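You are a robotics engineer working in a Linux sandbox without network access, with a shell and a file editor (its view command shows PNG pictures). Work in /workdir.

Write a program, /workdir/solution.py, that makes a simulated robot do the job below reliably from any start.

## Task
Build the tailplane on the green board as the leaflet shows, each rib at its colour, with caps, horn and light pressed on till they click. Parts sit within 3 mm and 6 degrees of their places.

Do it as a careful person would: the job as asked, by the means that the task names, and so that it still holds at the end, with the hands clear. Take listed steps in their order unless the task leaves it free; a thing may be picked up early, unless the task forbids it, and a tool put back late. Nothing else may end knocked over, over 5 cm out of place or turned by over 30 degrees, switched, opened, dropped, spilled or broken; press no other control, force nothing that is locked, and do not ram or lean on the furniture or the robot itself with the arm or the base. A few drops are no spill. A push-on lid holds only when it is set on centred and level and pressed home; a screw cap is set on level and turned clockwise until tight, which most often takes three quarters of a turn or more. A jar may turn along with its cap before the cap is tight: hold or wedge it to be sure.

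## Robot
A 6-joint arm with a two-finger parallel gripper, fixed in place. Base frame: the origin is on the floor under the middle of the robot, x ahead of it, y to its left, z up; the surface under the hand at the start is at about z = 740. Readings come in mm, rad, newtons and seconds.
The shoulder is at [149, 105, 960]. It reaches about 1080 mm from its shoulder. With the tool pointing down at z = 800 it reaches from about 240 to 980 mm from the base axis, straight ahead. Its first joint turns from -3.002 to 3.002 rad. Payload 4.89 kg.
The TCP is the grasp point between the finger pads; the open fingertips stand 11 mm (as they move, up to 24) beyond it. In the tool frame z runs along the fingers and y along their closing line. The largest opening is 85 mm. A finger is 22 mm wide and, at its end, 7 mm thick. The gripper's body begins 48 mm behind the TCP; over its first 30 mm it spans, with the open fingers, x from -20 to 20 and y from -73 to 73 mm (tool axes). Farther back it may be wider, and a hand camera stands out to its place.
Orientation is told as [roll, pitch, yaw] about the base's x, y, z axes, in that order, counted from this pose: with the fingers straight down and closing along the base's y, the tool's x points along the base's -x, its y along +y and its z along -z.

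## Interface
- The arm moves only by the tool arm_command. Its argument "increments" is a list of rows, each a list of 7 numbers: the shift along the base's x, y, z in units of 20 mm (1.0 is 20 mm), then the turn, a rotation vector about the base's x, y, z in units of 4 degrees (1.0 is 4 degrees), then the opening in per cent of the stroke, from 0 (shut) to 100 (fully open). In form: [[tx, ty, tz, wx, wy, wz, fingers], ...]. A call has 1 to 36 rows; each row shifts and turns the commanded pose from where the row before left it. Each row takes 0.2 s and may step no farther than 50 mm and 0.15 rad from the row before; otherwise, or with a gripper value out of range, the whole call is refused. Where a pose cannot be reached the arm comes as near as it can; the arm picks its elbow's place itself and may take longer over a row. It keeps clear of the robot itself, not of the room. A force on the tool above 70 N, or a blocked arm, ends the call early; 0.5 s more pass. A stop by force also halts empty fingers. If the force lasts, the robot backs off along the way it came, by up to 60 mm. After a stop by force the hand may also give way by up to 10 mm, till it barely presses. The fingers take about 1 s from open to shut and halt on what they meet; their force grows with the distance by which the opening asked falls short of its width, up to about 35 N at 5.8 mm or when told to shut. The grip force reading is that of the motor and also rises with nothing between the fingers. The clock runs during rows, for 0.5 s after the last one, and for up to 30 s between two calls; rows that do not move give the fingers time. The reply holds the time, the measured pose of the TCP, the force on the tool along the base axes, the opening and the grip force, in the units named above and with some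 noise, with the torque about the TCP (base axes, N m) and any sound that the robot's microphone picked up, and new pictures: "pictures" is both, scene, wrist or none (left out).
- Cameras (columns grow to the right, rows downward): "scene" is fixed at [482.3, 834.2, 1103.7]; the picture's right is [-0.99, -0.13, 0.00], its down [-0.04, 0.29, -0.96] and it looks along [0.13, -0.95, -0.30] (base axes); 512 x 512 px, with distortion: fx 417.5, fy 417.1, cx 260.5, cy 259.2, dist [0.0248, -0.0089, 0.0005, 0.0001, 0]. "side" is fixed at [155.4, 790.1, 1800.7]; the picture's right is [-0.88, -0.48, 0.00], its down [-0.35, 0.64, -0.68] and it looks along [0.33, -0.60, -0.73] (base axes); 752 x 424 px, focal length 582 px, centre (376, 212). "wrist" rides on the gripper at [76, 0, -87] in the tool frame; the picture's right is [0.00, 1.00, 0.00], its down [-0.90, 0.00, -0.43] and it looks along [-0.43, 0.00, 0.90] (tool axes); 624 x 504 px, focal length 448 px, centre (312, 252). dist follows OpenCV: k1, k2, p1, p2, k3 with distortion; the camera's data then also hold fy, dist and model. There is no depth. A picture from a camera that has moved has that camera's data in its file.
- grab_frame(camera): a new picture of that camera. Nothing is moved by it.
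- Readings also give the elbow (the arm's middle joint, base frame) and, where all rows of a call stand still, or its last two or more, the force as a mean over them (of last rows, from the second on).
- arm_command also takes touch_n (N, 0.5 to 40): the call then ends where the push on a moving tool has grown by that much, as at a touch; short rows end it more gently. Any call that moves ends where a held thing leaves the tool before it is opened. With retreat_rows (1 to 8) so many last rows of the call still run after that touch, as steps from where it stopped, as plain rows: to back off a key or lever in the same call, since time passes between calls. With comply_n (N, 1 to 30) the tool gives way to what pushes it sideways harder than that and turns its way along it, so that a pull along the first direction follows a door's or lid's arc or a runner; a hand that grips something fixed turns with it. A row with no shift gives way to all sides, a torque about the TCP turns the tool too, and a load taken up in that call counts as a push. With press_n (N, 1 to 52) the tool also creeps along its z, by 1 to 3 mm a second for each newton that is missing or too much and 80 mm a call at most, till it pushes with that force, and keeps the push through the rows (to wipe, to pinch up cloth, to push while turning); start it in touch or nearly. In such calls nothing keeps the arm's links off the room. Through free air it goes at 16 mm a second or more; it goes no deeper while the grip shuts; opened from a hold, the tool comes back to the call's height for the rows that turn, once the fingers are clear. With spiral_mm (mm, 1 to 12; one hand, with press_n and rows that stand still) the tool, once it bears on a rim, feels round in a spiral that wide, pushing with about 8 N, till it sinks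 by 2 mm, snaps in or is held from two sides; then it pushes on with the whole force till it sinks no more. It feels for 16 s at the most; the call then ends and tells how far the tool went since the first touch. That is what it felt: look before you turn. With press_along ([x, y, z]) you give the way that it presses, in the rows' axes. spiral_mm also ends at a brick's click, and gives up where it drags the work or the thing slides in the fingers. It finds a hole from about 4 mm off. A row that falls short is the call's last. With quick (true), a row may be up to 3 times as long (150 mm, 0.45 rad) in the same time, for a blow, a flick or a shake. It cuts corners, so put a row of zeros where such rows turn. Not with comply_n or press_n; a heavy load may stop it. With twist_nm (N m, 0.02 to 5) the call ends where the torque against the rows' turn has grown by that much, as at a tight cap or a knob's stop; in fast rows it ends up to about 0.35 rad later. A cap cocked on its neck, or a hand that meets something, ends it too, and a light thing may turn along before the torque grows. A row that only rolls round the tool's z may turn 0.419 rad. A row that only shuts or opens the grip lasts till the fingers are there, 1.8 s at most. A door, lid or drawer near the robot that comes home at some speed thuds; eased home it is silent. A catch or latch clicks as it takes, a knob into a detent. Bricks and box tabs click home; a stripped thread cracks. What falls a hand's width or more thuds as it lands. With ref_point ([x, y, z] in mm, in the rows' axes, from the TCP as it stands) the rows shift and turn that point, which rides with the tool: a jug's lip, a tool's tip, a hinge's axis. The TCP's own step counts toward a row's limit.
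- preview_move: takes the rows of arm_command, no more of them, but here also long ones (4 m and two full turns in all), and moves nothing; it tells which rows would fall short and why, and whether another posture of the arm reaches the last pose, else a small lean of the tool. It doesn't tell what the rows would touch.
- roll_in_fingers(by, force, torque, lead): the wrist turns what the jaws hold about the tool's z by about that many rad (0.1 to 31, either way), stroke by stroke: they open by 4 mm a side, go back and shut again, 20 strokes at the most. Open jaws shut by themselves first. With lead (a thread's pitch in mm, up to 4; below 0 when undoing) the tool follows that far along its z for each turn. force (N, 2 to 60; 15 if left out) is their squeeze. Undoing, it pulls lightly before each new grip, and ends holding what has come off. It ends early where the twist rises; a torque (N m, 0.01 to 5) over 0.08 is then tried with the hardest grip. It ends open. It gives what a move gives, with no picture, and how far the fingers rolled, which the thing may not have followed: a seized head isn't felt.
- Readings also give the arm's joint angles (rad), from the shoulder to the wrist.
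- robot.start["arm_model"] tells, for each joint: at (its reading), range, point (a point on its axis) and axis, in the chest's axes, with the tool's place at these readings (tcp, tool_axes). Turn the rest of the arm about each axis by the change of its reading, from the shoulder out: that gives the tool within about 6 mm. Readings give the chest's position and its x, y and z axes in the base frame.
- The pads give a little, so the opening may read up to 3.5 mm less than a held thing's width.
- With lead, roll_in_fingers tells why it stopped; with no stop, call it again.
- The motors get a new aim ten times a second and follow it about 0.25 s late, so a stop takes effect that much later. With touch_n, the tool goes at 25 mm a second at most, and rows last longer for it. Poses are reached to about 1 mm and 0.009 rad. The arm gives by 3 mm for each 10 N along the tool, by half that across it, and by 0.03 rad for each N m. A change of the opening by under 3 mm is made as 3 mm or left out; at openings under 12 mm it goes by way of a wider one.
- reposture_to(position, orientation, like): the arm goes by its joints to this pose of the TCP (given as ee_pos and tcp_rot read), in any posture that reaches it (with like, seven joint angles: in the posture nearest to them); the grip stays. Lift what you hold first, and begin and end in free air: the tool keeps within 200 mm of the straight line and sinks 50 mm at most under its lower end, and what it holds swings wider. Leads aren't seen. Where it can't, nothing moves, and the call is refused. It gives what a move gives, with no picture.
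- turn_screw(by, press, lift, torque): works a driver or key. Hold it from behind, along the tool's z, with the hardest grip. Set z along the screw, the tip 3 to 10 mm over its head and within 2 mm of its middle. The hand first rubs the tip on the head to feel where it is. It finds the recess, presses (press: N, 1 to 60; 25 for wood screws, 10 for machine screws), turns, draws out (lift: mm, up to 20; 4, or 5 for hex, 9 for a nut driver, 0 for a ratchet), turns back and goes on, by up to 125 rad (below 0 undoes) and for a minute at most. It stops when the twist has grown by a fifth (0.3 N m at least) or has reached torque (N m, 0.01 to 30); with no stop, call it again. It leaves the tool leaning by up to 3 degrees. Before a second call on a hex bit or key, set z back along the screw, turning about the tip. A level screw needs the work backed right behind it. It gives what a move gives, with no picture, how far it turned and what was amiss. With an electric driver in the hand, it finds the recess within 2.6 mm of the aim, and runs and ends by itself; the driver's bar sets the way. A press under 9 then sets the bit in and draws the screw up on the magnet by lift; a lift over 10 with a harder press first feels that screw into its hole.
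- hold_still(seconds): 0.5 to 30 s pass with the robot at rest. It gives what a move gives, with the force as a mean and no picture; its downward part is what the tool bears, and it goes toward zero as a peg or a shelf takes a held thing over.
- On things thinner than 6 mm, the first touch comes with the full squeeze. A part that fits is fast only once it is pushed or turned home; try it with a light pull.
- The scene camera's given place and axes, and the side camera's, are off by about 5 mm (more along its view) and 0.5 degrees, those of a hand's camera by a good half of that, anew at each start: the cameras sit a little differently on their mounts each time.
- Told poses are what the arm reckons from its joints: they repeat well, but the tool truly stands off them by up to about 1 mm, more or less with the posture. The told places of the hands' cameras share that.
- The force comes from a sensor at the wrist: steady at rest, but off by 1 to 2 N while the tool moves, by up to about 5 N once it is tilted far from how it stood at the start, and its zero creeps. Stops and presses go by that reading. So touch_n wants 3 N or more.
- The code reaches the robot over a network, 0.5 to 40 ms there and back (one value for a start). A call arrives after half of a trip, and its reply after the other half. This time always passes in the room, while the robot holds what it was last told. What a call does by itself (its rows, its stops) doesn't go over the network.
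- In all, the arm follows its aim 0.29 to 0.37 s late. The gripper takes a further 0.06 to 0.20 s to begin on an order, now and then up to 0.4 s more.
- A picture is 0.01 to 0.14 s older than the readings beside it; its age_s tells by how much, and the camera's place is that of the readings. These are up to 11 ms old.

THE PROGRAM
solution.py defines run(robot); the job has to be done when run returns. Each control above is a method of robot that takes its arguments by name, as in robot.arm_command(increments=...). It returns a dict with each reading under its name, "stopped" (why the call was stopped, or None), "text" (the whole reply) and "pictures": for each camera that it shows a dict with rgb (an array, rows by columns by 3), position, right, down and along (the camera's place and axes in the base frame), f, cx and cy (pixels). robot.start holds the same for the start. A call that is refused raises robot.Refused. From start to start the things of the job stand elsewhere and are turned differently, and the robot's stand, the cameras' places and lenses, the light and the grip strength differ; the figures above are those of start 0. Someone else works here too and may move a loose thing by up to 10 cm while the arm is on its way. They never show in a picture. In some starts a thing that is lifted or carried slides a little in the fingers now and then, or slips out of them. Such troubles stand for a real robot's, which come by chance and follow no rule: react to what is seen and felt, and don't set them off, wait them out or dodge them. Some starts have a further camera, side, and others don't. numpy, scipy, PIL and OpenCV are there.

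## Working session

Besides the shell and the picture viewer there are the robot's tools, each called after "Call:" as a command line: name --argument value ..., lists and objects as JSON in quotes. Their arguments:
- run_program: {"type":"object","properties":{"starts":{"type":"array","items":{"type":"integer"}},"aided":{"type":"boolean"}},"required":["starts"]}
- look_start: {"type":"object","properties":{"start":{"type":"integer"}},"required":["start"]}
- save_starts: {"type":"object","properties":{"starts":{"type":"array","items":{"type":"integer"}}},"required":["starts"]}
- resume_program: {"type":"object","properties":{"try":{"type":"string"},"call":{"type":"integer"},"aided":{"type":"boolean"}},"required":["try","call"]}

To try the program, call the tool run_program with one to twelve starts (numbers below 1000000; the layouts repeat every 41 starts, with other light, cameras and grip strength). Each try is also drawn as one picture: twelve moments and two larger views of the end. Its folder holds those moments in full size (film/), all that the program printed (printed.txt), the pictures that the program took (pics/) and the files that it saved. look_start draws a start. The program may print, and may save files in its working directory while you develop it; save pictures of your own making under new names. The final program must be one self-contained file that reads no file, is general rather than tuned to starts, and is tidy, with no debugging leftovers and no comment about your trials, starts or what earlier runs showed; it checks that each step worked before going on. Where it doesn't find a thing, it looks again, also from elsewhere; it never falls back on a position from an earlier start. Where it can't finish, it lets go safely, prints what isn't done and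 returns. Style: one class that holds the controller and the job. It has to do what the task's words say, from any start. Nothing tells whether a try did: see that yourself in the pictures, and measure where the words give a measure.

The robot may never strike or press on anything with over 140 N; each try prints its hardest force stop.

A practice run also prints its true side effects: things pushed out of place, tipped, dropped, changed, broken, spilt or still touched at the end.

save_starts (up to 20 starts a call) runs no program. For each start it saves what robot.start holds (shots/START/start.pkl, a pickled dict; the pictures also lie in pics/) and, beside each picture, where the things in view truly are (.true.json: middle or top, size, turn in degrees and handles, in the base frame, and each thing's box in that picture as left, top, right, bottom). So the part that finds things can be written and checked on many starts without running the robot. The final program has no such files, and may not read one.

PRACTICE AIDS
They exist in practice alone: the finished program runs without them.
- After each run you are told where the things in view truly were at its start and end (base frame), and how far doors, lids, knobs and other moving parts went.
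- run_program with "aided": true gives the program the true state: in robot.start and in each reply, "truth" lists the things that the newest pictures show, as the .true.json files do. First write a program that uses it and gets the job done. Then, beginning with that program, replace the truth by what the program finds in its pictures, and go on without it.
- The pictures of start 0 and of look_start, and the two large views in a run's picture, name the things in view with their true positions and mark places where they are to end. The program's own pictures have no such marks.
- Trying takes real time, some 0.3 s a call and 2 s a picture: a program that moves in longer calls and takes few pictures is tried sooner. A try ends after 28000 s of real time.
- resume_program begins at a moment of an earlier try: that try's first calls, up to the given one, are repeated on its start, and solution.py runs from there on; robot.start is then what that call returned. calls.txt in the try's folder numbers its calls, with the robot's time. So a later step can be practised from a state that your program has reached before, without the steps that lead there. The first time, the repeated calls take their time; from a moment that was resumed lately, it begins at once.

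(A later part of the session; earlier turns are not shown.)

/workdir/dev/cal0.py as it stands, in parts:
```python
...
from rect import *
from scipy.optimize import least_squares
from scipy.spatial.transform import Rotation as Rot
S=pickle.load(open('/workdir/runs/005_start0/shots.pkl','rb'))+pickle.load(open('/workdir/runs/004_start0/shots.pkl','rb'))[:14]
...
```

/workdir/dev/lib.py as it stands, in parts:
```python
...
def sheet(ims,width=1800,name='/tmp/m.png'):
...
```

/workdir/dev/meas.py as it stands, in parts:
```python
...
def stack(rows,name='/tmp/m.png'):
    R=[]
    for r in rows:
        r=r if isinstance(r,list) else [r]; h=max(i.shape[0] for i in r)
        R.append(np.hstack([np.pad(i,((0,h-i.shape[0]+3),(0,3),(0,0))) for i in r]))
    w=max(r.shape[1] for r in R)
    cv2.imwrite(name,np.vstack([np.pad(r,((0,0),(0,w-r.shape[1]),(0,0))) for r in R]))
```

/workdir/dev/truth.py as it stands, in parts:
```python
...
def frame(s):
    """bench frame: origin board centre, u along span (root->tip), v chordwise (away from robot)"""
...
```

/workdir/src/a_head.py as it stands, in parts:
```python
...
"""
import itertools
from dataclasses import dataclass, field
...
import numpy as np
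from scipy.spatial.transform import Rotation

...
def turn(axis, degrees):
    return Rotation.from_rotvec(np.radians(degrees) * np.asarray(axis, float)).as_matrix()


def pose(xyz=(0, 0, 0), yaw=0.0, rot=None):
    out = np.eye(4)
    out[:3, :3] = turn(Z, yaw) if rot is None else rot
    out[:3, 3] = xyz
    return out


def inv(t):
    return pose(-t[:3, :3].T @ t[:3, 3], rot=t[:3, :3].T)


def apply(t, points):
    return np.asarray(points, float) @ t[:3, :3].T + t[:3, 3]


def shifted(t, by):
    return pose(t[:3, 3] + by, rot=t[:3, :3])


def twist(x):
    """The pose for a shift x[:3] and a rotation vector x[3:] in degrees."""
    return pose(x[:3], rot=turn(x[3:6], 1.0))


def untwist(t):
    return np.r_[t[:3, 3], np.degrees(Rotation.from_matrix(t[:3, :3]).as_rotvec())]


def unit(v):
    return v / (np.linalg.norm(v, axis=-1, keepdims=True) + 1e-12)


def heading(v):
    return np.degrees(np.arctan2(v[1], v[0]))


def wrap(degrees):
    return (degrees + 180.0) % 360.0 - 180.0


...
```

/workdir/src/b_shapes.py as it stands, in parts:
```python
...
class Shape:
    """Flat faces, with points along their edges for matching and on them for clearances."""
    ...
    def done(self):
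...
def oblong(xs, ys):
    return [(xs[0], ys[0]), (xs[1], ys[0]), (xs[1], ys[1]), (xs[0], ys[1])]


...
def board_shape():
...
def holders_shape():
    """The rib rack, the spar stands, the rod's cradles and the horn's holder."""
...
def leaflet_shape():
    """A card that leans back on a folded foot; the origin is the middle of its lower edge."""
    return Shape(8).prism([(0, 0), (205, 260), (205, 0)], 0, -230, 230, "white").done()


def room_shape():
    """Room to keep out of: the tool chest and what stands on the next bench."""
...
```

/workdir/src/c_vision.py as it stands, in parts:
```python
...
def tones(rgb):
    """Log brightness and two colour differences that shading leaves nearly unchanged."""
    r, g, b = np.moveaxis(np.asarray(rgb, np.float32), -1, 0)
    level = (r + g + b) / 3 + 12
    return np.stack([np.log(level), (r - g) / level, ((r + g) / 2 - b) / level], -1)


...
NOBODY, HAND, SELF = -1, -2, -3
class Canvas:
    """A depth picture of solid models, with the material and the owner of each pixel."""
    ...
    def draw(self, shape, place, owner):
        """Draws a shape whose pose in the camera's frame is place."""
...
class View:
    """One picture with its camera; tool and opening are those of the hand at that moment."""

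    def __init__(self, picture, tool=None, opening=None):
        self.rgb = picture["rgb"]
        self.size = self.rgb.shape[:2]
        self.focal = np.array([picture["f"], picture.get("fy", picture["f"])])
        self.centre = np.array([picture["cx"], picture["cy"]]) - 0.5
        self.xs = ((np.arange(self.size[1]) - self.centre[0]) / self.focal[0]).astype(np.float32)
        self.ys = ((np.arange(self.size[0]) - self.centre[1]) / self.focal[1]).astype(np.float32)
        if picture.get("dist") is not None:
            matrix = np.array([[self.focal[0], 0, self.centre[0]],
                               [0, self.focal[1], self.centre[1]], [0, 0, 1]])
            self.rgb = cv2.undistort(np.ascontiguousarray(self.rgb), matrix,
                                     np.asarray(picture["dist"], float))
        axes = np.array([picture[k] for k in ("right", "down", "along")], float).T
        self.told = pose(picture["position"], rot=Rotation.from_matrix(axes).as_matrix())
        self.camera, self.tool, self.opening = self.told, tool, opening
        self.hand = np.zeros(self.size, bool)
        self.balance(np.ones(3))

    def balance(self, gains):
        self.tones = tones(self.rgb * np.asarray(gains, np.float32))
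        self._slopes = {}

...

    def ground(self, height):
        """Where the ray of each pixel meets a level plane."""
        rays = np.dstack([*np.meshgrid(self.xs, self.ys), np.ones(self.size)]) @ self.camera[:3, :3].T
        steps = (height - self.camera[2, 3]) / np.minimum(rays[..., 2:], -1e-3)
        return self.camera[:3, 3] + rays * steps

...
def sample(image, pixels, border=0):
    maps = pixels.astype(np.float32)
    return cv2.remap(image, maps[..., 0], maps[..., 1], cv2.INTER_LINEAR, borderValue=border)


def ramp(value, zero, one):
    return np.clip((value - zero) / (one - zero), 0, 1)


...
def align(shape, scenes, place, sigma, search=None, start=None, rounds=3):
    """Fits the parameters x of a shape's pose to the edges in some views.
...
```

```bash
cd /workdir; grep -v -E "^(joint|elbow|chest|tcp_rot|ft_torque|grasp_force|width|ee_pos|force)" runs/007_start0/printed.txt | cut -c1-200 | head -82
```

```text
x
[639.7  -20.7  800.3    0.11   0.11  -0.  ]
[639.7  -20.7  800.3    0.11   0.11  -0.  ]
[640.8  -20.6  800.1    0.11   0.11  -0.  ]
[640.8  -20.7  800.2    0.11   0.11  -0.  ]
[640.8  -20.7  800.2    0.11   0.11  -0.  ]
[640.8  -20.7  800.2    0.11   0.11  -0.  ]
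[640.8  -20.7  800.2    0.11   0.11  -0.  ]
[641.8  -20.3  800.2    0.11   0.11  -0.  ]
[641.8  -20.3  800.3    0.11   0.11  -0.  ]
[641.8  -20.3  800.3    0.11   0.11  -0.  ]
[641.8  -20.3  800.3    0.11   0.11  -0.  ]
[641.8  -20.3  800.3    0.11   0.11  -0.  ]
y
[641.8  -20.3  800.3    0.11   0.11  -0.  ]
[641.8  -20.3  800.3    0.11   0.11  -0.  ]
[641.8  -20.3  800.3    0.11   0.11  -0.  ]
[642.3  -19.2  800.3    0.11   0.11  -0.  ]
[642.3  -19.2  800.3    0.11   0.11  -0.  ]
[642.3  -19.2  800.3    0.11   0.11  -0.  ]
[642.3  -19.2  800.3    0.11   0.11  -0.  ]
[642.3  -19.2  800.3    0.11   0.11  -0.  ]
[642.3  -19.2  800.3    0.11   0.11  -0.  ]
[642.3  -18.4  800.3    0.11   0.11  -0.  ]
yaw
[642.3  -18.4  800.3    0.11   0.11  -0.  ]
[642.3  -18.4  800.3    0.11   0.11  -0.  ]
[642.3  -18.4  800.3    0.11   0.11  -0.  ]
[642.3  -18.4  800.3    0.11   0.12   0.52]
[642.3  -18.4  800.2    0.11   0.12   0.52]
[642.3  -18.4  800.3    0.11   0.12   0.52]
[642.3  -18.4  800.3    0.11   0.12   0.52]
[642.3  -18.4  800.3    0.11   0.12   0.52]
[642.3  -18.5  800.3    0.11   0.12   0.97]
[642.3  -18.4  800.3    0.11   0.12   0.97]
[642.3  -18.4  800.3    0.11   0.12   0.97]
[642.3  -18.4  800.3    0.11   0.12   0.97]
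pitch
[642.3  -18.4  800.3    0.11   0.12   0.97]
[642.3  -18.4  800.3    0.11   0.12   0.97]
[642.3  -18.4  800.3    0.11   0.12   0.97]
[642.4  -18.4  800.3   -0.01   0.63   0.97]
[642.4  -18.4  800.3   -0.01   0.63   0.97]
[642.4  -18.4  800.3   -0.01   0.63   0.97]
[642.4  -18.4  800.3   -0.01   0.63   0.97]
[642.4  -18.4  800.3   -0.01   0.63   0.97]
z
[642.6  -18.6  798.2   -0.01   1.03   1.03]
[642.7  -18.4  796.2   -0.01   1.03   1.03]
[642.6  -18.6  794.1   -0.01   1.03   1.03]
[642.6  -18.7  792.2   -0.01   1.03   1.03]
[642.7  -18.6  790.2   -0.01   1.03   1.03]
[642.3  -18.3  788.    -0.01   1.09   0.97]
zero
[642.3  -18.3  788.2   -0.01   0.97   1.03]
[642.3  -18.3  788.2   -0.01   0.97   1.03]
STOP stopped in row 4: the force on the tool changed by as much as was asked; the commanded pose now lies on the row's line, as far along as the tool got
0 0.0 [ 660.  -100.   775.3] [-0.8, 0.0, -0.4] time: 52.2
stopped in row 4: the force on the tool changed by as much as was asked; the commanded pose now lies on the row's line, as far along as the tool got
[660.0, -100.0, 775.3] [-1.0, 0.2, -0.5] [-1.09, -0.16, -0.21]
[ 660.   -100.    775.3    -0.09    0.27   90.01] [-1.0, 0.2, -0.2]
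[ 660.   -100.    775.2    -0.      0.18   90.01] [-2.2, 0.0, 4.1]
[ 660.   -100.    775.3    -0.      0.18   90.01] [-0.7, 0.1, -0.3]
[ 659.9  -100.    785.1    -0.09    0.27   89.9 ] [-0.7, -0.1, -0.3]
STOP stopped in row 4: the force on the tool changed by as much as was asked; the commanded pose now lies on the row's line, as far along as the tool got
30 25.9 [660.7 -99.9 775.4] [-1.1, 0.3, 1.0] time: 60.8
stopped in row 4: the force on the tool changed by as much as was asked; the commanded pose now lies on the row's line, as far along as the tool got
[660.7, -100.0, 775.5] [-1.0, 0.4, 0.2] [-1.15, 0.44, 0.42]
[ 660.7  -100.    775.5     0.09   -0.54   90.41] [-1.2, 0.2, 0.3]
[660.8  -99.9  775.4    0.09  -0.36  90.41] [-1.9, 1.0, 4.5]
[ 659.8  -100.1   775.5     0.09   -0.54   90.41] [-0.3, 0.9, 0.6]
[660.   -99.9  785.3    0.09  -0.54  90.53] [-0.8, 0.4, -0.3]
STOP stopped in row 5: the force on the tool changed by as much as was asked; the commanded pose now lies on the row's line, as far along as the tool got
60 50.8 [ 659.9 -100.1  772.3] [-0.7, 0.0, 1.0] time: 69.5
stopped in row 5: the force on the tool changed by as much as was asked; the commanded pose now lies on the row's line, as far along as the tool got
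[659.9, -100.1, 772.4] [-0.7, -0.1, 0.5] [-0.73, -0.19, 0.37]
[ 659.9  -100.1   772.4    -0.      0.18   90.01] [-0.9, -0.2, 0.4]
[ 660.   -100.1   772.3    -0.      0.18   90.01] [-1.5, -0.1, 4.8]
[ 660.   -100.1   772.4    -0.      0.18   90.01] [-1.0, -0.5, 0.5]
[ 660.   -100.    782.     -0.09    0.27   90.01] [-1.1, 0.0, 0.1]
STOP stopped in row 8: the force on the tool changed by as much as was asked; the commanded pose now lies on the row's line, as far along as the tool got
100 85.3 [ 659.9 -100.1  762.4] [-0.3, 0.8, -0.1] time: 78.8
```

```bash
cd /workdir; cat > src/d_arm.py <<'E'
# ---------------------------------------------------------------- arm and hand

DOWN = np.diag([-1.0, 1.0, -1.0])
FULL_OPENING = 85.0
LONGEST_REACH, SHORTEST_REACH, LAST_JOINT_LIMIT = 806.0, 190.0, 171.0
LINK_RADIUS = 60.0


class Posture:
    """Where the links lie for one tool pose or a stack of them; shoulder is on the arm's axis."""

    def __init__(self, tool, shoulder):
        self.shoulder, self.along = shoulder, tool[..., :3, 2]
        self.wrist = tool[..., :3, 3] - 242.2 * self.along - shoulder
        x, y = self.wrist[..., 0], self.wrist[..., 1]
        swing = np.arctan2(y, x) - np.arcsin(np.minimum(134 / np.hypot(x, y), 1))
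        self.outward = np.stack([np.cos(swing), np.sin(swing), 0 * swing], -1)
        self.side = np.cross(Z, self.outward)
        self.backward = unit(np.cross(self.side, self.along))
        self.forearm = self.wrist + 100 * self.backward - 134 * self.side
        self.roll = np.degrees(np.arctan2(
            np.sum(np.cross(self.backward, tool[..., :3, 0]) * self.along, -1),
            np.sum(self.backward * tool[..., :3, 0], -1)))
        self.stretch = np.linalg.norm(self.forearm, axis=-1)
        self.reachable = ((self.stretch < LONGEST_REACH) & (np.abs(self.roll) < LAST_JOINT_LIMIT)
                          & (np.sum(self.forearm * self.outward, -1) > SHORTEST_REACH))

    def links(self):
        """The middle lines of the forearm and of the wrist, as a chain of points."""
        towards = self.forearm / self.stretch
        along = (self.stretch ** 2 + 425 ** 2 - 392 ** 2) / (2 * self.stretch)
        elbow = along * towards + np.sqrt(max(425 ** 2 - along ** 2, 0)) * np.cross(towards, self.side)
        return self.shoulder + np.array([elbow, self.forearm, self.forearm + 134 * self.side,
                                         self.wrist, self.wrist + 80 * self.along])


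def sweep(start, goal, shoulder):
    """Poses from start to goal round the arm's axis, with the last joint turning the direct way."""
    def state(tool):
        offset = tool[:3, 3] - shoulder
        along = turn(Z, -heading(offset)) @ tool[:3, 2]
        return np.r_[heading(offset), np.hypot(*offset[:2]), offset[2], along, Posture(tool, shoulder).roll]

    first = state(start)
    change = state(goal) - first
    change[0] = wrap(change[0])
    count = max(np.linalg.norm(goal[:3, 3] - start[:3, 3]) / 34, abs(change[6]) / 6 + abs(change[0]) / 6,
                np.linalg.norm(change[3:6]) / 0.1)
    path = []
    for share in np.linspace(0, 1, int(count) + 2)[1:-1]:
        now = first + share * change
        swing = turn(Z, now[0])
        tool = pose(shoulder + swing @ (now[1], 0, now[2]))
        tool[:3, 2] = along = swing @ unit(now[3:6])
        tool[:3, 0] = turn(along, now[6]) @ Posture(tool, shoulder).backward
        tool[:3, 1] = np.cross(along, tool[:3, 0])
        path.append(tool)
    return path + [goal]


def fingertip(opening):
    """How far the fingertips stand beyond the TCP."""
    return np.sqrt(57.15 ** 2 - (opening / 2 - 5.5) ** 2) - 32.9


def hand_boxes(opening):
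    """Low and high corners of boxes round the half of the hand on the tool's +y side."""
    face, tip = opening / 2, fingertip(opening)
    return np.array([
        [(-11, face, tip - 37.5), (11, face + 7.3, tip)],
        [(-8, face + 7, tip - 37.5), (8, face + 13, tip - 6)],
        [(-19.5, face, tip - 58), (19.5, face + 28, tip - 36)],
        [(-22, 0, -100), (22, min(face + 44, 76), tip - 55)],
        [(-42, 0, -165), (42, 42, -86)],
        [(32, 0, -132), (104, 32, -74)],
        [(-64, 0, -119), (-32, 24, -64)]])


def hand_corners(opening):
    corners = np.array([c for box in hand_boxes(opening) for c in itertools.product(*box.T)])
    return np.vstack([corners, corners * (1, -1, 1)])


@functools.lru_cache(maxsize=None)
def finger_shape(opening):
    """The fingers as far as the wrist camera sees them."""
    shape = Shape()
    for low, high in hand_boxes(opening)[:3]:
        for side in (-1, 1):
            shape.box((low[0], high[0]), (side * low[1], side * high[1]), (low[2], high[2]), "black")
    return shape.done()


def hand_gap(tool, opening, points, most=10.0):
    """The least distance from the hand to the bench and to some points, up to most."""
    lowest = apply(tool, hand_corners(opening))[:, 2].min()
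    points = points[points[:, 2] > lowest - most]
    local = apply(inv(tool), points[np.abs(points - tool[:3, 3]).max(1) < 190])
    local[:, 1] = np.abs(local[:, 1])
    gap = min(most, lowest - BENCH_Z + 1.5)
    for low, high in hand_boxes(opening):
        beyond = np.maximum(low - local, local - high)
        beyond = beyond[beyond.max(1) < gap]
        if len(beyond):
            gap = min(gap, np.linalg.norm(np.maximum(beyond, 0), axis=1).min())
    return gap


def arm_gap(posture, points):
    """The least distance from the arm's links to the bench and to some points."""
    chain = posture.links()
    points = points[points[:, 2] > chain[:, 2].min() - LINK_RADIUS - 10]
    gap = chain[:, 2].min() - BENCH_Z
    for a, b in zip(chain, chain[1:]):
        share = np.clip((points - a) @ (b - a) / ((b - a) @ (b - a)), 0, 1)
        gap = np.linalg.norm(points - a - share[:, None] * (b - a), axis=1).min(initial=gap)
    return gap - LINK_RADIUS


E
sed -i 's/^import itertools/import functools\nimport itertools/' src/a_head.py
cd dev; python - <<'E'
from lib import *
S2=pickle.load(open('/workdir/runs/006_start2/shots.pkl','rb'))
p=pickle.load(open('/workdir/shots/0/start.pkl','rb'))
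T=pose(p['ee_pos'],rot=Rotation.from_euler('xyz',p['tcp_rot']).as_matrix()@DOWN)
P=Posture(T,np.array([60,0,960.])); print(P.links(),P.roll,np.degrees(p['joint angles'][6]),p['elbow'])
print(inv(T)@View(p['pictures']['wrist']).told)
ims=[]
for k in (5,7,8,9,10,11):
    c=S2[k]; T=pose(c['ee'],rot=Rotation.from_euler('xyz',c['rot']).as_matrix()@DOWN); v=View(c)
    cv=Canvas(v).draw(finger_shape(round(c['width'])),inv(v.told)@T,HAND)
    im=np.clip(255*(v.rgb[...,::-1]/255.)**(1/1.6),0,255).astype(np.uint8).copy(); m=(cv.owner==HAND).astype(np.uint8)
    im[m-cv2.erode(m,np.ones((3,3)))>0]=(255,0,255); ims.append(im[260:][::-1,::-1].copy())
sheet(ims,1900)
E
```

```text
[[  60.87   -0.74 1385.  ]
 [ 338.77 -237.46 1242.15]
 [ 425.66 -135.45 1242.15]
 [ 501.78 -200.3  1242.  ]
 [ 501.62 -200.3  1162.  ]] -40.42536529955553 -40.5081161157492 [65.9, 4.9, 1384.8]
[[  0.    -0.9   -0.43  76.07]
 [  1.     0.     0.     0.  ]
 [ -0.    -0.43   0.9  -86.75]
 [  0.     0.     0.     1.  ]]
```

View /tmp/m.png

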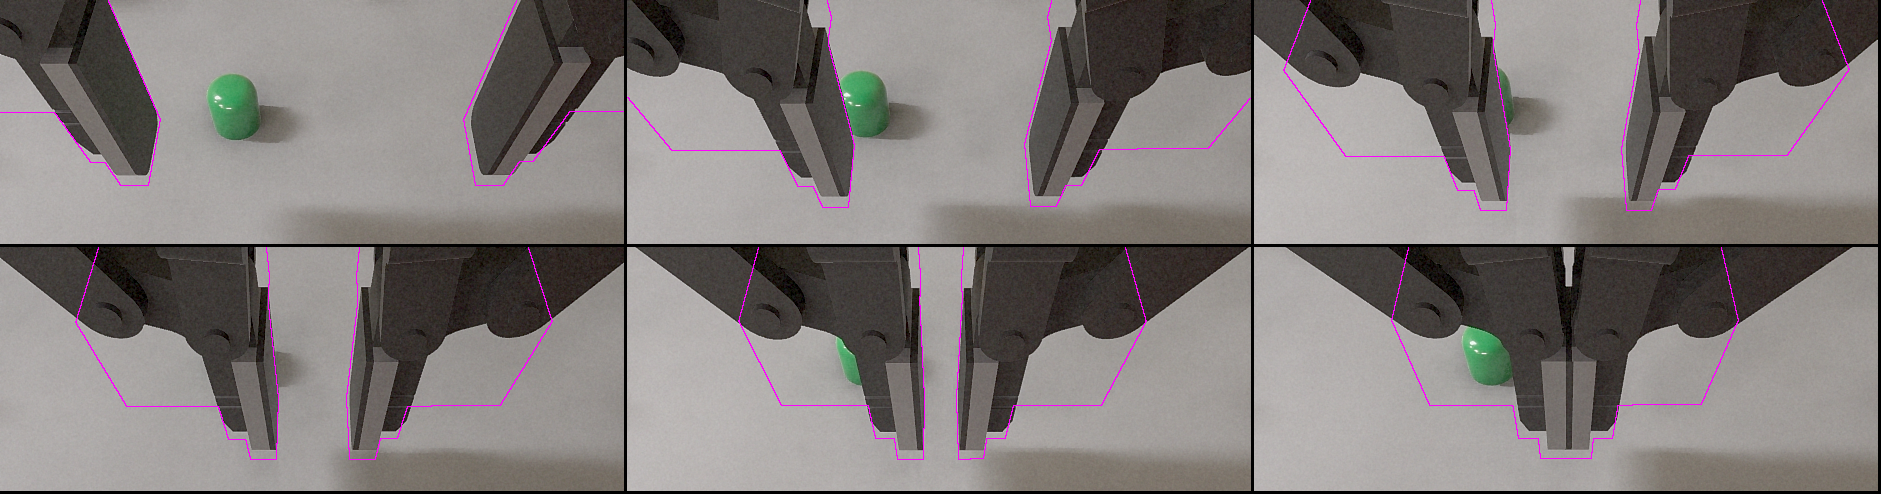

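```bash
cd /workdir; python - <<'E'
s=open('src/d_arm.py').read()
s=s.replace('''    for low, high in hand_boxes(opening)[:3]:
        for side in (-1, 1):
            shape.box((low[0], high[0]), (side * low[1], side * high[1]), (low[2], high[2]), "black")''','''    for low, high in hand_boxes(opening)[:4]:
        for side in (-1, 1):
            inner = side * max(low[1], opening / 2)
            shape.box((low[0], high[0]), (inner, side * high[1]), (low[2], high[2]), "black")''')
open('src/d_arm.py','w').write(s)
s=open('src/c_vision.py').read()
s=s.replace('''    """One picture with its camera; tool and opening are those of the hand at that moment."""

    def __init__(self, picture, tool=None, opening=None):''','''    """One picture with its camera's pose; hand marks the pixels that the fingers hide."""

    def __init__(self, picture):''')
s=s.replace('''        self.camera, self.tool, self.opening = self.told, tool, opening
''','''        self.camera = self.told
''')
s=s.replace('''    def ground(self, height):''','''    def flatten(self, image, xs, ys, height):
        """An image of this view laid on a level plane, and how well each cell is seen."""
        cells = np.dstack([*np.meshgrid(xs, ys), np.full((len(ys), len(xs)), height)])
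        points = apply(inv(self.camera), cells)
        pixels = self.pixels(points)
        distance = np.linalg.norm(points, axis=-1)
        steepness = (self.camera[2, 3] - height) / distance
        seen = (sample(np.float32(~self.hand), pixels) > 0.99) & (points[..., 2] > 20)
        return sample(image, pixels), np.float32(seen * steepness ** 6 * (400 / distance) ** 2)

    def ground(self, height):''')
open('src/c_vision.py','w').write(s)
E
cat > src/g_builder.py <<'E'
# ---------------------------------------------------------------- the job

SURFACE_Z = 740.0
CRUISE_Z = 80.0
BENCH_X, BENCH_Y = (-470.0, 640.0), (-262.0, 330.0)


class Trouble(Exception):
    """A step did not work out."""


class TailplaneBuilder:
    """Drives the arm and keeps track of the bench.  All poses in here are in the jig frame."""

    def __init__(self, robot):
        self.robot = robot
        self.jig = pose((0, 0, SURFACE_Z - BENCH_Z))
        self.read(robot.start)
        self.aim, self.opening = self.tool, FULL_OPENING
        self.mount = inv(self.jig @ self.tool) @ View(robot.start["pictures"]["wrist"]).told
        self.mount_error, self.gains = np.eye(4), np.ones(3)
        self.board = Thing("board", board_shape(), np.eye(4))
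        self.holders = Thing("holders", holders_shape(), np.eye(4))
        self.room = Thing("room", room_shape())
        self.leaflet = Thing("leaflet", leaflet_shape())
        self.parts = make_parts()
        self.held = self.in_hand = None

    # ------------------------------------------------------------ moving

    def read(self, reply):
        self.reply = reply
        measured = pose(reply["ee_pos"], rot=Rotation.from_euler("xyz", reply["tcp_rot"]).as_matrix() @ DOWN)
        self.tool = inv(self.jig) @ measured

    @property
    def shoulder(self):
        arm = self.robot.start
        return apply(inv(self.jig), np.add(arm["chest position"], arm["arm_model"]["point"][0]))

    def follow(self, path, step=40.0, **guards):
        """Moves the aim through some poses; returns why the arm stopped on the way, or None."""
        poses = [self.aim]
        for goal in path:
            start = poses[-1]
            change = difference(start, goal)
            count = int(max(np.linalg.norm(change[:3]) / step, np.linalg.norm(change[3:]) / 7.5)) + 1
            poses += [moved(start, change * (i + 1) / count) for i in range(count)]
        for first in range(0, len(poses) - 1, 36):
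            chunk = poses[first:first + 37]
            changes = [difference(self.jig @ a, self.jig @ b) for a, b in zip(chunk, chunk[1:])]
            rows = [[*c[:3] / 20, *c[3:] / 4, self.opening / FULL_OPENING * 100] for c in changes]
            self.read(self.robot.arm_command(increments=np.array(rows).tolist(), **guards))
            self.aim = chunk[-1]
            if self.reply["stopped"]:
                self.aim = nearest_on(chunk, self.tool)
                return self.reply["stopped"]
        return None

    def settle(self, goal, reach=0.0):
        """Goes to a pose in free air and trims the aim till points that far off are near their places."""
        for _ in range(3):
            stopped = self.follow([goal, goal])
            error = difference(goal, self.tool)
            if stopped or (np.abs(error[:3]).max() < 0.65
                           and np.abs(error[3:]).max() < max(0.3, np.degrees(0.6 / (reach + 35)))):
                return stopped
            self.aim = moved(self.aim, error * np.where(np.abs(error) > [1.2] * 3 + [0.6] * 3, 1, 0.6))
        return None

    def obstacles(self, *without):
        things = [self.board, self.holders, self.room, self.leaflet, *self.parts]
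        return np.vstack([apply(t.pose, t.shape.skin) for t in things
                          if t.pose is not None and t not in without])

    def is_free(self, tool, points):
        """Whether arm, hand and what it holds keep well away from some points in this pose."""
        posture = Posture(tool, self.shoulder)
        if not posture.reachable or arm_gap(posture, points) < 0 or hand_gap(tool, self.opening, points) < 8:
            return False
        if self.held is None:
            return True
        local, shape = apply(inv(tool @ self.in_hand), points), self.held.shape
        return not np.any(np.all((local > shape.low - 10) & (local < shape.high + 10), axis=1))

    def raised(self, tool, height=CRUISE_Z):
        """The pose lifted till neither the hand nor what it holds reaches below a height."""
        corners = hand_corners(min(self.opening, 11))
        if self.held is not None:
            corners = np.vstack([corners, apply(self.in_hand, self.held.shape.corners)])
        return shifted(tool, Z * max(0, height - apply(tool, corners)[:, 2].min()))

    def route(self, goal):
        """A way up, across and down that keeps clear of the tall things."""
        points = self.obstacles(self.held)
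        points = points[points[:, 2] > CRUISE_Z - 12]

        def drawn_in(tool, by):
            return shifted(tool, -by * unit((tool[:3, 3] - self.shoulder) * (1, 1, 0)))

        for higher, nearer in ((0, 0), (0, 60), (60, 0), (60, 60), (0, 140), (140, 60), (140, 140), (260, 140)):
            ends = [self.raised(t) for t in (self.aim, goal)]
            ways = [self.raised(drawn_in(t, nearer), CRUISE_Z + higher) for t in ends]
            stops = [ends[0], *ways, ends[1]] if higher or nearer else ends
            path = [t for a, b in zip(stops, stops[1:]) for t in sweep(a, b, self.shoulder)]
            if all(self.is_free(t, points) for t in path[:-1]):
                return ends[:1] + path + [goal]
        raise Trouble("there is no free way")

    def travel(self, goal):
        stopped = self.follow(self.route(goal) + [goal])
        if stopped:
            raise Trouble(f"the arm was stopped on its way ({stopped})")

    # ------------------------------------------------------------ seeing

    def take_view(self):
        view = View(self.robot.grab_frame(camera="wrist")["pictures"]["wrist"])
        view.camera = inv(self.jig) @ view.told @ self.mount_error
        view.balance(self.gains)
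        fingers = Canvas(view).draw(finger_shape(round(self.reply["width"])), inv(self.mount), HAND)
        view.hand = cv2.dilate(np.uint8(fingers.owner == HAND), np.ones((7, 7))) > 0
        return view

    def look_at(self, target, distance, swing=0.0, tilt=0.0):
        """A view of a point from about that distance, with the tool swung and tilted outward."""
        points = self.obstacles(self.held)
        outward = heading(np.asarray(target) - self.shoulder)
        for farther, tilted, swung in itertools.product((0, 70, 150), (0, 12, -12, 24), (0, 30, -30, 60)):
            rot = turn(Z, outward + swing + swung) @ turn(Y, -tilt - tilted) @ DOWN
            tool = pose(target - rot @ apply(self.mount, Z * (distance + farther)), rot=rot)
            if self.is_free(tool, points) and self.raised(tool)[2, 3] < tool[2, 3] + 1:
                self.travel(tool)
                return self.take_view()
        raise Trouble("there is no place to look from")

    def move_jig(self, by, views=()):
        """Moves the jig frame, while the arm and the given views stay where they are."""
        self.jig = self.jig @ by
        self.tool, self.aim = inv(by) @ self.tool, inv(by) @ self.aim
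        for view in views:
            view.camera = inv(self.jig) @ view.told @ self.mount_error

    def find_board(self):
        """Puts the jig frame roughly on the green board."""
        views = [View(picture) for picture in self.robot.start["pictures"].values()]
        self.move_jig(np.eye(4), views)
        outward = heading(self.tool[:3, 3] - self.shoulder)
        guess, _ = spot_board(views, self.shoulder)
        targets = [guess[:3, 3]] + [self.shoulder * (1, 1, 0) + 720 * turn(Z, outward + side)[:, 0]
                                    for side in (0, -35, 35, -70, 70)]
        for target in targets:
            self.follow([self.raised(self.aim, 310)])
            views = [self.look_at(target, 490)]
            found, share = spot_board(views, self.shoulder)
            if share > 0.2 and np.linalg.norm(found[:3, 3] - target) > 60:
                views.append(self.look_at(found[:3, 3], 490))
                found, share = spot_board(views, self.shoulder)
            if share > 0.5:
                self.move_jig(found, views)
                self.gains = white_balance(views)
                match = align(self.board.shape, [(v, Canvas(v)) for v in views],
                              lambda x, view: inv(view.camera) @ twist(x), (10, 10, 2, 0.1, 0.1, 3),
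                              {0: 15, 1: 15, 5: 4})
                self.move_jig(twist(match.x * (1, 1, 1, 0, 0, 1)), views)
                self.room.pose = np.eye(4)
                return views
        raise Trouble("the green board is nowhere to be seen")

    def calibrate(self, views):
        """Fits the jig frame and the wrist camera's mounting to views of the board."""
        sigma = (3, 3, 2, 0.01, 0.01, 1, 3, 3, 3, 0.4, 0.4, 0.4)
        for view in views:
            view.balance(self.gains)
        scenes = []
        for view in views:
            seen = align(self.board.shape, [(view, Canvas(view))], lambda x, v: inv(v.camera) @ twist(x),
                         (4, 4, 2, 0.3, 0.3, 1), {0: 9, 1: 9, 5: 1.5})
            scenes.append((view, inv(view.camera) @ twist(seen.x)))
        marks = self.board.shape.points[::40]

        def place(x, view):
            return inv(view.camera @ twist(x[6:])) @ twist(x[:6])

        def misses(x):
            errors = [(v.pixels(apply(place(x, v), marks)) - v.pixels(apply(seen, marks))).ravel()
                      for v, seen in scenes]
            return np.r_[np.concatenate(errors) / 5, x / sigma]

        start = least_squares(misses, np.zeros(12), loss="soft_l1", f_scale=0.5).x
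        match = align(self.board.shape, [(v, Canvas(v)) for v in views], place, sigma, start=start, rounds=5)
        self.mount_error = self.mount_error @ twist(match.x[6:])
        self.move_jig(twist(match.x[:6] * (1, 1, 1, 0, 0, 1)), views)
        return match

    def survey(self):
        """Views of the whole bench."""
        spots = [(x, -130) for x in (-370, -120, 130, 370)] + [(540, -20)]
        spots += [(x, 110) for x in (390, 130, -130, -370)]
        return [self.look_at(np.array([x, y, BENCH_Z]), 400, tilt=-12) for x, y in spots]


E
cat > src/e_parts.py <<'E'
@dataclass(eq=False)
class Thing:
    name: str
    shape: Shape
    pose: np.ndarray = None


def make_parts():
    return []


E
cat > src/f_find.py <<'E'
# ---------------------------------------------------------------- finding things

def white_balance(views):
    """Gains that make the bare bench top grey."""
    colours = []
    for view in views:
        x, y, _ = np.moveaxis(view.ground(BENCH_Z), -1, 0)
        bare = (np.abs(x) < 450) & (y > -245) & (y < 170) & ((np.abs(x) > 220) | (y < -125)) & ~view.hand
        colours.append(view.rgb[bare & (np.linalg.norm(tones(view.rgb)[..., 1:], axis=-1) < 0.25)])
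    colours = np.vstack(colours + [np.full((1, 3), 128)]) + 1.0
    return 1 / np.median(colours / colours.mean(1, keepdims=True), axis=0)


def spot_board(views, shoulder):
    """The likeliest pose of the board within the arm's reach, and how much of it looks green."""
    cell = 6.0
    xs, ys = (at + np.arange(-1200, 1201, cell) for at in shoulder[:2])
    total, weights = 0, 1e-9
    for view in views:
        green = ramp(-view.tones[..., 1], 0.1, 0.2) * ramp(view.tones[..., 2], -0.3, -0.15)
        flat, weight = view.flatten(np.float32(green), xs, ys, 0.0)
        total, weights = total + flat * (weight > 0), weights + (weight > 0)
    evidence = np.float32(total / weights - 0.4 * (weights > 0.5))
    best = (-np.inf, None)
    for yaw in range(0, 180, 3):
        stamp = np.zeros((91, 91), np.uint8)
        corners = np.array(oblong((-205, 205), (-117, 117))) @ turn(Z, yaw)[:2, :2].T / cell + 45
        cv2.fillPoly(stamp, [np.round(corners * 16).astype(np.int32)], 1, shift=4)
        ring = cv2.dilate(stamp, np.ones((7, 7))) - stamp
        score = cv2.filter2D(evidence, -1, np.float32(stamp - 0.7 * ring) / stamp.sum(),
                             borderType=cv2.BORDER_CONSTANT)
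        row, col = np.unravel_index(score.argmax(), score.shape)
        if score[row, col] > best[0]:
            best = score[row, col], pose((xs[col], ys[row], 0), yaw)
    score, found = best
    if apply(inv(found), shoulder)[1] > 0:
        found = found @ pose(yaw=180)
    return found, score / 0.6


E
python - <<'E'
s=open('/workdir/src/a_head.py').read()
s=s.replace('from scipy.spatial.transform','from scipy.optimize import least_squares\nfrom scipy.spatial.transform')
s=s.replace('''def unit(v):''','''def difference(start, goal):
    """The shift and the turn, both along the outer axes, that lead from one pose to another."""
    return untwist(pose(goal[:3, 3] - start[:3, 3], rot=goal[:3, :3] @ start[:3, :3].T))


def moved(start, change):
    return pose(start[:3, 3] + change[:3], rot=turn(change[3:], 1.0) @ start[:3, :3])


def nearest_on(path, t):
    """The pose on a path that is most like t."""
    scale = np.array([1, 1, 1, 3, 3, 3]) ** 2
    poses = []
    for start, goal in zip(path, path[1:]):
        change = difference(start, goal)
        share = (difference(start, t) * scale) @ change / (change * scale @ change + 1e-9)
        poses.append(moved(start, change * np.clip(share, 0, 1)))
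    return min(poses, key=lambda p: difference(p, t) ** 2 @ scale)


def unit(v):''')
open('/workdir/src/a_head.py','w').write(s)
E
cat > dev/t6.py <<'E'
from lib import *
from truth import frame
for s in range(28):
    p=pickle.load(open(f'/workdir/shots/{s}/start.pkl','rb'))
    J=pose((0,0,752)); out=[]
    for names in (('scene','wrist','side'),('scene','wrist')):
        vs=[View(p['pictures'][n]) for n in names]
        for v in vs: v.camera=inv(J)@v.told
        t0=time.time(); T,sc=spot_board(vs,np.array([60,0,208.])); f=frame(s)
        out.append(np.r_[T[:2,3]-f[:2],wrap(heading(T[:3,0])-f[2]),sc])
    print(s,*out,'%.1f'%(time.time()-t0))
E
cd dev; python t6.py
```

```text
0 [-3.   -2.   -0.    0.55] [-3.   -2.   -0.    0.47] 0.4
1 [ 0.89 -3.62  3.    0.34] [-5.11  8.38  3.    0.13] 0.4
2 [-5.   -2.   -0.    0.29] [-791.   -608.     -9.      0.11] 0.4
3 [-3.   -4.   -0.    0.22] [-9.   -4.   -0.    0.52] 0.4
4 [-1.   -6.   -0.    0.52] [-1.   -6.   -0.    0.43] 0.4
5 [-1.    6.   -0.    0.39] [5.   6.   3.   0.45] 0.4
6 [ 5.   -0.   -0.    0.45] [ 5.   -0.   -0.    0.54] 0.4
7 [ 0.89 -8.61  0.    0.69] [ 6.89 -2.61  0.    0.67] 0.4
8 [-3.    4.   -0.    0.33] [-3.    4.   -0.    0.11] 0.4
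9 [ 3.    6.   -0.    0.44] [ 3.    6.   -0.    0.34] 0.4
10 [ 1.    0.   -0.    0.55] [-11.     0.    -0.     0.44] 0.4
11 [-3.    0.   -0.    0.37] [-9.    6.   -0.    0.17] 0.4
12 [-5.    6.   -0.    0.59] [-11.     6.    -0.     0.58] 0.4
13 [ 8.1  -2.51  3.    0.31] [ 2.1  -8.51  3.    0.33] 0.5
14 [11.   -6.    3.    0.33] [ 17.   -12.     3.     0.31] 0.4
15 [ 9.   4.  -0.   0.3] [ 9.    4.   -0.    0.63] 0.4
16 [-1.    0.   -0.    0.57] [-7.    6.   -0.    0.53] 0.4
17 [-165.   1092.    -12.      0.62] [ 21.   -18.    -0.     0.52] 0.4
18 [-1.   -0.   -0.    0.56] [ 5.   -0.   -0.    0.48] 0.4
19 [-5.    4.   -0.    0.33] [-5.   4.  -0.   0.5] 0.4
20 [-13.     0.    -0.     0.34] [-7.    0.    3.    0.15] 0.4
21 [-9.   -2.   -0.    0.54] [-9.   -2.   -0.    0.76] 0.4
22 [ -7.   -10.    -0.     0.25] [ -7.   -16.    -0.     0.31] 0.4
23 [ 7.    0.   -0.    0.12] [13.    0.    3.    0.22] 0.4
24 [10.51 -0.51  0.    0.44] [16.51 -0.51  3.    0.23] 0.4
25 [ 1.   -2.   -0.    0.54] [-11.     4.    -3.     0.43] 0.4
26 [ 1.    6.   -0.    0.27] [ 1.   12.   -0.    0.42] 0.4
27 [-1.    2.   -0.    0.31] [-1.    2.   -0.    0.26] 0.4
```

```bash
cd /workdir; python - <<'E'
s=open('src/f_find.py').read()
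a=s.index('def white_balance'); b=s.index('def spot_board')
s=s[:a]+'''def grey_gains(colours):
    """Gains that make the nearly grey ones among some colours grey."""
    colours = np.vstack([colours[np.linalg.norm(tones(colours)[:, 1:], axis=1) < 0.25], [[128] * 3]]) + 1.0
    return 1 / np.median(colours / colours.mean(1, keepdims=True), axis=0)


def bench_colours(view):
    x, y, _ = np.moveaxis(view.ground(BENCH_Z), -1, 0)
    return view.rgb[(np.abs(x) < 450) & (y > -245) & (y < 170) & ((np.abs(x) > 220) | (y < -125)) & ~view.hand]


'''+s[b:]
s=s.replace("ramp(-view.tones[..., 1], 0.1, 0.2) * ramp(view.tones[..., 2], -0.3, -0.15)","ramp(-view.tones[..., 1], 0.08, 0.16) * ramp(view.tones[..., 2], -0.3, -0.15)")
s=s.replace('''    evidence = np.float32(total / weights - 0.4 * (weights > 0.5))
''','''    evidence = np.float32(total / weights - 0.3 * (weights > 0.5))
    within = np.abs(np.hypot(xs - shoulder[0], ys[:, None] - shoulder[1]) - 700) < 300
''').replace('''score = cv2.filter2D(evidence, -1, np.float32(stamp - 0.7 * ring) / stamp.sum(),
                             borderType''','''score = within * cv2.filter2D(evidence, -1, np.float32(stamp - 1.0 * ring) / stamp.sum(),
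                                      borderType''').replace('score / 0.6','score / 0.7')
open('src/f_find.py','w').write(s)
s=open('src/g_builder.py').read()
s=s.replace('''        self.move_jig(np.eye(4), views)
''','''        for view in views:
            view.balance(grey_gains(view.rgb.reshape(-1, 3)))
        self.move_jig(np.eye(4), views)
''').replace("self.gains = white_balance(views)","self.gains = grey_gains(np.vstack([bench_colours(view) for view in views]))")
open('src/g_builder.py','w').write(s)
E
cd dev; sed -i 's/for v in vs: v.camera=inv(J)@v.told/for v in vs: v.camera=inv(J)@v.told; v.balance(grey_gains(v.rgb.reshape(-1,3)))/' t6.py; python t6.py | awk '{printf "%s | ", $0} NR%2==0 {print ""}'
cat > e5.py <<'E'
def run(robot):
    import pickle, time
    np.set_printoptions(precision=2,suppress=True,linewidth=150)
    b=TailplaneBuilder(robot); t0=time.process_time()
    views=b.find_board(); print('board',untwist(b.jig),b.gains,len(views),time.process_time()-t0)
    for target,d,sw,tl in (((0,0,0),330,0,-25),((-60,0,0),260,75,0),((60,0,0),260,-75,0),((0,0,0),250,0,15)):
        views.append(b.look_at(np.array(target,float),d,sw,tl))
    m=b.calibrate(views); print('cal',m.x,m.spread,m.support,untwist(b.jig),time.process_time()-t0)
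    for v in views:
        q=align(b.board.shape,[(v,Canvas(v))],lambda x,v:inv(v.camera)@twist(x),(2,2,2,.01,.01,1)); print(q.x,q.support)
    views+=b.survey(); print(time.process_time()-t0,b.reply['time'])
    for v in views: v.tones=None; v._slopes={}
    pickle.dump(dict(jig=b.jig,gains=b.gains,mount=b.mount,err=b.mount_error,views=[v.__dict__ for v in views]),open('views.pkl','wb'))
E
cd ..; cat src/*.py dev/e5.py > solution.py
```

```text
0 [-3.   -2.   -0.    0.76] [-3.  -2.  -0.   0.7] 0.5 | 1 [0.89 2.38 0.   0.67] [-11.11  14.38   3.     0.58] 0.4 | 
2 [ 1.   -2.   -0.    0.75] [ 1.    4.   -0.    0.67] 0.4 | 3 [-3.   -4.   -0.    0.73] [-9.   -4.   -0.    0.75] 0.5 | 
4 [-1.   -6.   -0.    0.74] [-1.   -6.   -0.    0.72] 0.4 | 5 [-1.    6.   -0.    0.75] [5.   6.   3.   0.74] 0.5 | 
6 [ 5.   -0.   -0.    0.73] [ 5.  -0.  -0.   0.7] 0.5 | 7 [ 6.89 -8.61  0.    0.87] [ 6.89 -8.61  0.    0.89] 0.5 | 
8 [-3.   4.  -0.   0.7] [-3.    4.   -0.    0.63] 0.4 | 9 [ 3.    6.   -0.    0.72] [ 3.   12.   -0.    0.66] 0.4 | 
10 [ 1.    0.   -0.    0.71] [-11.     0.    -0.     0.66] 0.4 | 11 [-3.    0.   -0.    0.68] [-3.  12.  -0.   0.6] 0.4 | 
12 [-5.    6.   -0.    0.77] [-11.     6.    -0.     0.76] 0.4 | 13 [14.1  -2.51  0.    0.75] [  2.1  -26.51   0.     0.77] 0.4 | 
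14 [ 11.  -12.    3.    0.6] [ 17.   -12.     3.     0.61] 0.4 | 15 [ 9.    4.   -0.    0.79] [ 9.   -2.   -0.    0.79] 0.4 | 
16 [-1.    0.   -0.    0.75] [-7.    6.   -0.    0.75] 0.4 | 17 [15.   -6.   -0.    0.66] [ 21.  -12.   -0.    0.7] 0.4 | 
18 [-1.  -0.  -0.   0.7] [ 5.   -6.   -3.    0.66] 0.4 | 19 [-5.    4.   -0.    0.72] [-5.    4.   -0.    0.68] 0.4 | 
20 [-7.    6.   -0.    0.72] [-1.    6.    3.    0.65] 0.4 | 21 [-3.   -2.   -0.    0.83] [-3.   -2.   -0.    0.82] 0.4 | 
22 [-1.    2.   -0.    0.67] [ -1.   -16.    -0.     0.63] 0.4 | 23 [ 7.    0.   -0.    0.72] [ 7.    0.   -0.    0.66] 0.4 | 
24 [16.51 -0.51  0.    0.8 ] [22.51 -0.51  0.    0.78] 0.4 | 25 [-5.   -2.   -0.    0.64] [-11.     4.    -3.     0.58] 0.4 | 
26 [ 1.    6.   -0.    0.76] [ 1.  12.  -0.   0.7] 0.4 | 27 [-1.    2.   -0.    0.65] [-1.    8.   -0.    0.58] 0.4 | 
```

Call:
run_program --starts '[0,1,8]'

```text
start 0: the program ran to its end; ended at 49 s after 29 calls; force stops 0; side effects: none; picture: runs/008_start0/film.png
truly, at the start (base frame, mm): main spar middle [495.0, -100.0, 758.0], turned -90.0 degrees; hinge spar middle [539.0, -100.0, 758.0], turned -90.0 degrees; red rib middle [576.0, 254.0, 761.0], turned -90.0 degrees; yellow rib middle [574.0, 143.0, 761.0], turned -90.0 degrees; green rib middle [571.0, 328.0, 761.0], turned -90.0 degrees; blue rib middle [569.0, 217.0, 761.0], turned -90.0 degrees; black rib middle [566.0, 291.0, 761.0], turned -90.0 degrees; white rib middle [564.0, 180.0, 761.0], turned -90.0 degrees; root block middle [845.0, 229.0, 757.0], turned 80.0 degrees; tip block middle [789.0, 313.0, 760.0], turned -81.0 degrees; hinge bracket middle [703.0, 205.0, 754.0], turned -73.0 degrees; hinge bracket middle [820.0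, 139.0, 754.0], turned -97.0 degrees; elevator middle [667.0, -510.0, 746.0], turned 1.0 degrees; stringer middle [707.0, -336.0, 745.0], turned 10.0 degrees; stringer middle [702.0, -396.0, 745.0], turned -2.0 degrees; leading edge rod middle [690.0, -431.0, 750.0], turned 0.0 degrees
truly, at the end (base frame, mm): main spar middle [495.0, -100.0, 758.0], turned -90.0 degrees; hinge spar middle [539.0, -100.0, 758.0], turned -90.0 degrees; red rib middle [576.0, 254.0, 761.0], turned -90.0 degrees; yellow rib middle [574.0, 143.0, 761.0], turned -90.0 degrees; green rib middle [571.0, 328.0, 761.0], turned -90.0 degrees; blue rib middle [569.0, 217.0, 761.0], turned -90.0 degrees; black rib middle [566.0, 291.0, 761.0], turned -90.0 degrees; white rib middle [564.0, 180.0, 761.0], turned -90.0 degrees; root block middle [845.0, 229.0, 757.0], turned 80.0 degrees; tip block middle [789.0, 313.0, 760.0], turned -81.0 degrees; hinge bracket middle [703.0, 205.0, 754.0], turned -73.0 degrees; hinge bracket middle [820.0, 139.0, 754.0], turned -97.0 degrees; elevator middle [667.0, -510.0, 746.0], turned 1.0 degrees; stringer middle [707.0, -336.0, 745.0], turned 10.0 degrees; stringer middle [702.0, -396.0, 745.0], turned -2.0 degrees; leading edge rod middle [690.0, -431.0, 750.0], turned 0.0 degrees
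board [704.53 -98.08 750.12   0.     0.   -89.9 ] [0.99 1.   1.01] 1 1.274618325
cal [ 1.7   0.56  1.81  0.    0.   -0.03  0.52 -0.01 -1.13 -0.18 -0.23  0.  ] [0.05 0.03 0.1  0.01 0.01 0.05 0.1  0.13 0.11 0.02 0.02 0.05] 0.9072130321284857 [705.1  -99.78 751.93   0.     0.   -89.93] 2.607403705
[ 0.09  0.08  0.08  0.   -0.   -0.01] 0.9400805959690134
[-0.14 -0.11 -0.25 -0.    0.    0.05] 0.8458958813933964
[ 0.    0.03  0.2   0.   -0.   -0.04] 0.9037850258466485
[-0.06  0.05  0.12  0.    0.    0.03] 0.8552484542253828
[ 0.13  0.   -0.05 -0.    0.   -0.02] 0.9592522265616498
3.1519423289999997 49.0

start 1: the program ran to its end; ended at 54 s after 29 calls; force stops 0; side effects: none; picture: runs/008_start1/film.png
truly, at the start (base frame, mm): main spar middle [421.0, -279.0, 758.0], turned -135.0 degrees; hinge spar middle [452.0, -311.0, 758.0], turned -135.0 degrees; red rib middle [728.0, -87.0, 761.0], turned -135.0 degrees; yellow rib middle [648.0, -164.0, 761.0], turned -135.0 degrees; green rib middle [777.0, -31.0, 761.0], turned -135.0 degrees; blue rib middle [697.0, -108.0, 761.0], turned -135.0 degrees; black rib middle [747.0, -54.0, 761.0], turned -135.0 degrees; white rib middle [667.0, -130.0, 761.0], turned -135.0 degrees; root block middle [848.0, -242.0, 757.0], turned -136.0 degrees; tip block middle [923.0, -231.0, 760.0], turned -136.0 degrees; hinge bracket middle [797.0, -292.0, 754.0], turned 136.0 degrees; hinge bracket middle [856.0, -337.0, 754.0], turned -167.0 degrees; elevator middle [315.0, -833.0, 746.0], turned 156.0 degrees; stringer middle [382.0, -598.0, 745.0], turned -48.0 degrees; stringer middle [364.0, -652.0, 745.0], turned -41.0 degrees; leading edge rod middle [322.0, -684.0, 746.0], turned -47.0 degrees
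truly, at the end (base frame, mm): main spar middle [421.0, -279.0, 758.0], turned -135.0 degrees; hinge spar middle [452.0, -311.0, 758.0], turned -135.0 degrees; red rib middle [728.0, -87.0, 761.0], turned -135.0 degrees; yellow rib middle [648.0, -164.0, 761.0], turned -135.0 degrees; green rib middle [777.0, -31.0, 761.0], turned -135.0 degrees; blue rib middle [697.0, -108.0, 761.0], turned -135.0 degrees; black rib middle [747.0, -54.0, 761.0], turned -135.0 degrees; white rib middle [667.0, -130.0, 761.0], turned -135.0 degrees; root block middle [848.0, -242.0, 757.0], turned -136.0 degrees; tip block middle [923.0, -231.0, 760.0], turned -136.0 degrees; hinge bracket middle [797.0, -292.0, 754.0], turned 136.0 degrees; hinge bracket middle [856.0, -337.0, 754.0], turned -167.0 degrees; elevator middle [315.0, -833.0, 746.0], turned 156.0 degrees; stringer middle [382.0, -598.0, 745.0], turned -48.0 degrees; stringer middle [364.0, -652.0, 745.0], turned -41.0 degrees; leading edge rod middle [322.0, -684.0, 746.0], turned -47.0 degrees
board [ 569.9  -427.51  754.08   -0.     -0.   -134.74] [0.99 1.   1.01] 1 1.261836976
cal [ 0.25  0.24 -1.91  0.    0.   -0.35 -2.54 -2.11  2.38 -0.17  0.18  0.39] [0.07 0.03 0.11 0.01 0.01 0.06 0.11 0.13 0.1  0.02 0.02 0.05] 0.8615184484529136 [ 569.9  -427.85  752.17   -0.     -0.   -135.09] 2.647100229
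[ 0.28  0.17 -0.27 -0.   -0.   -0.02] 0.8876630235336783
[ 0.02 -0.24 -0.6   0.   -0.   -0.02] 0.8576455495916461
[-0.49  0.01 -0.01  0.   -0.    0.  ] 0.8430982887810772
[0.07 0.02 0.08 0.   0.   0.02] 0.8225671127952222
[ 0.02 -0.02 -0.02 -0.    0.    0.02] 0.9392688299359623
3.205669976 54.4

start 8: the program ran to its end; ended at 46 s after 29 calls; force stops 0; side effects: none; picture: runs/008_start8/film.png
truly, at the start (base frame, mm): main spar middle [645.0, -100.0, 758.0], turned -90.0 degrees; hinge spar middle [606.0, 117.0, 754.0], turned -91.0 degrees; red rib middle [726.0, 254.0, 761.0], turned -90.0 degrees; yellow rib middle [724.0, 143.0, 761.0], turned -90.0 degrees; green rib middle [721.0, 328.0, 761.0], turned -90.0 degrees; blue rib middle [719.0, 217.0, 761.0], turned -90.0 degrees; black rib middle [716.0, 291.0, 761.0], turned -90.0 degrees; white rib middle [714.0, 180.0, 761.0], turned -90.0 degrees; root block middle [1048.0, 246.0, 757.0], turned 28.0 degrees; tip block middle [886.0, 325.0, 760.0], turned 79.0 degrees; hinge bracket middle [915.0, 217.0, 754.0], turned 58.0 degrees; hinge bracket middle [868.0, 148.0, 754.0], turned -83.0 degrees; elevator middle [933.0, -553.0, 746.0], turned 174.0 degrees; stringer middle [847.0, -345.0, 745.0], turned 3.0 degrees; stringer middle [850.0, -395.0, 745.0], turned -2.0 degrees; leading edge rod middle [840.0, -431.0, 750.0], turned 0.0 degrees
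truly, at the end (base frame, mm): main spar middle [645.0, -100.0, 758.0], turned -90.0 degrees; hinge spar middle [606.0, 117.0, 754.0], turned -91.0 degrees; red rib middle [726.0, 254.0, 761.0], turned -90.0 degrees; yellow rib middle [724.0, 143.0, 761.0], turned -90.0 degrees; green rib middle [721.0, 328.0, 761.0], turned -90.0 degrees; blue rib middle [719.0, 217.0, 761.0], turned -90.0 degrees; black rib middle [716.0, 291.0, 761.0], turned -90.0 degrees; white rib middle [714.0, 180.0, 761.0], turned -90.0 degrees; root block middle [1048.0, 246.0, 757.0], turned 28.0 degrees; tip block middle [886.0, 325.0, 760.0], turned 79.0 degrees; hinge bracket middle [915.0, 217.0, 754.0], turned 58.0 degrees; hinge bracket middle [868.0, 148.0, 754.0], turned -83.0 degrees; elevator middle [933.0, -553.0, 746.0], turned 174.0 degrees; stringer middle [847.0, -345.0, 745.0], turned 3.0 degrees; stringer middle [850.0, -395.0, 745.0], turned -2.0 degrees; leading edge rod middle [840.0, -431.0, 750.0], turned 0.0 degrees
board [853.35 -95.11 751.12  -0.    -0.   -90.35] [0.99 0.99 1.01] 1 1.3022693209999998
cal [ 4.8   1.78  0.41  0.    0.    0.39 -1.44  0.05  1.3  -0.25 -0.3  -0.42] [0.05 0.03 0.15 0.01 0.01 0.05 0.11 0.15 0.14 0.02 0.02 0.05] 0.9065849495328677 [855.1  -99.92 751.54   0.     0.   -89.96] 2.694516961
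[ 0.04  0.18 -0.33  0.    0.   -0.03] 0.9293100736950474
[-0.17  0.12  0.43  0.    0.    0.01] 0.8489316493445886
[ 0.11  0.02  0.23  0.   -0.   -0.02] 0.8823409519750679
[-0.01  0.01 -0.06  0.    0.   -0.03] 0.8481674604483915
[ 0.03  0.03 -0.1   0.    0.    0.  ] 0.957309739890942
3.2529002950000003 46.3
```

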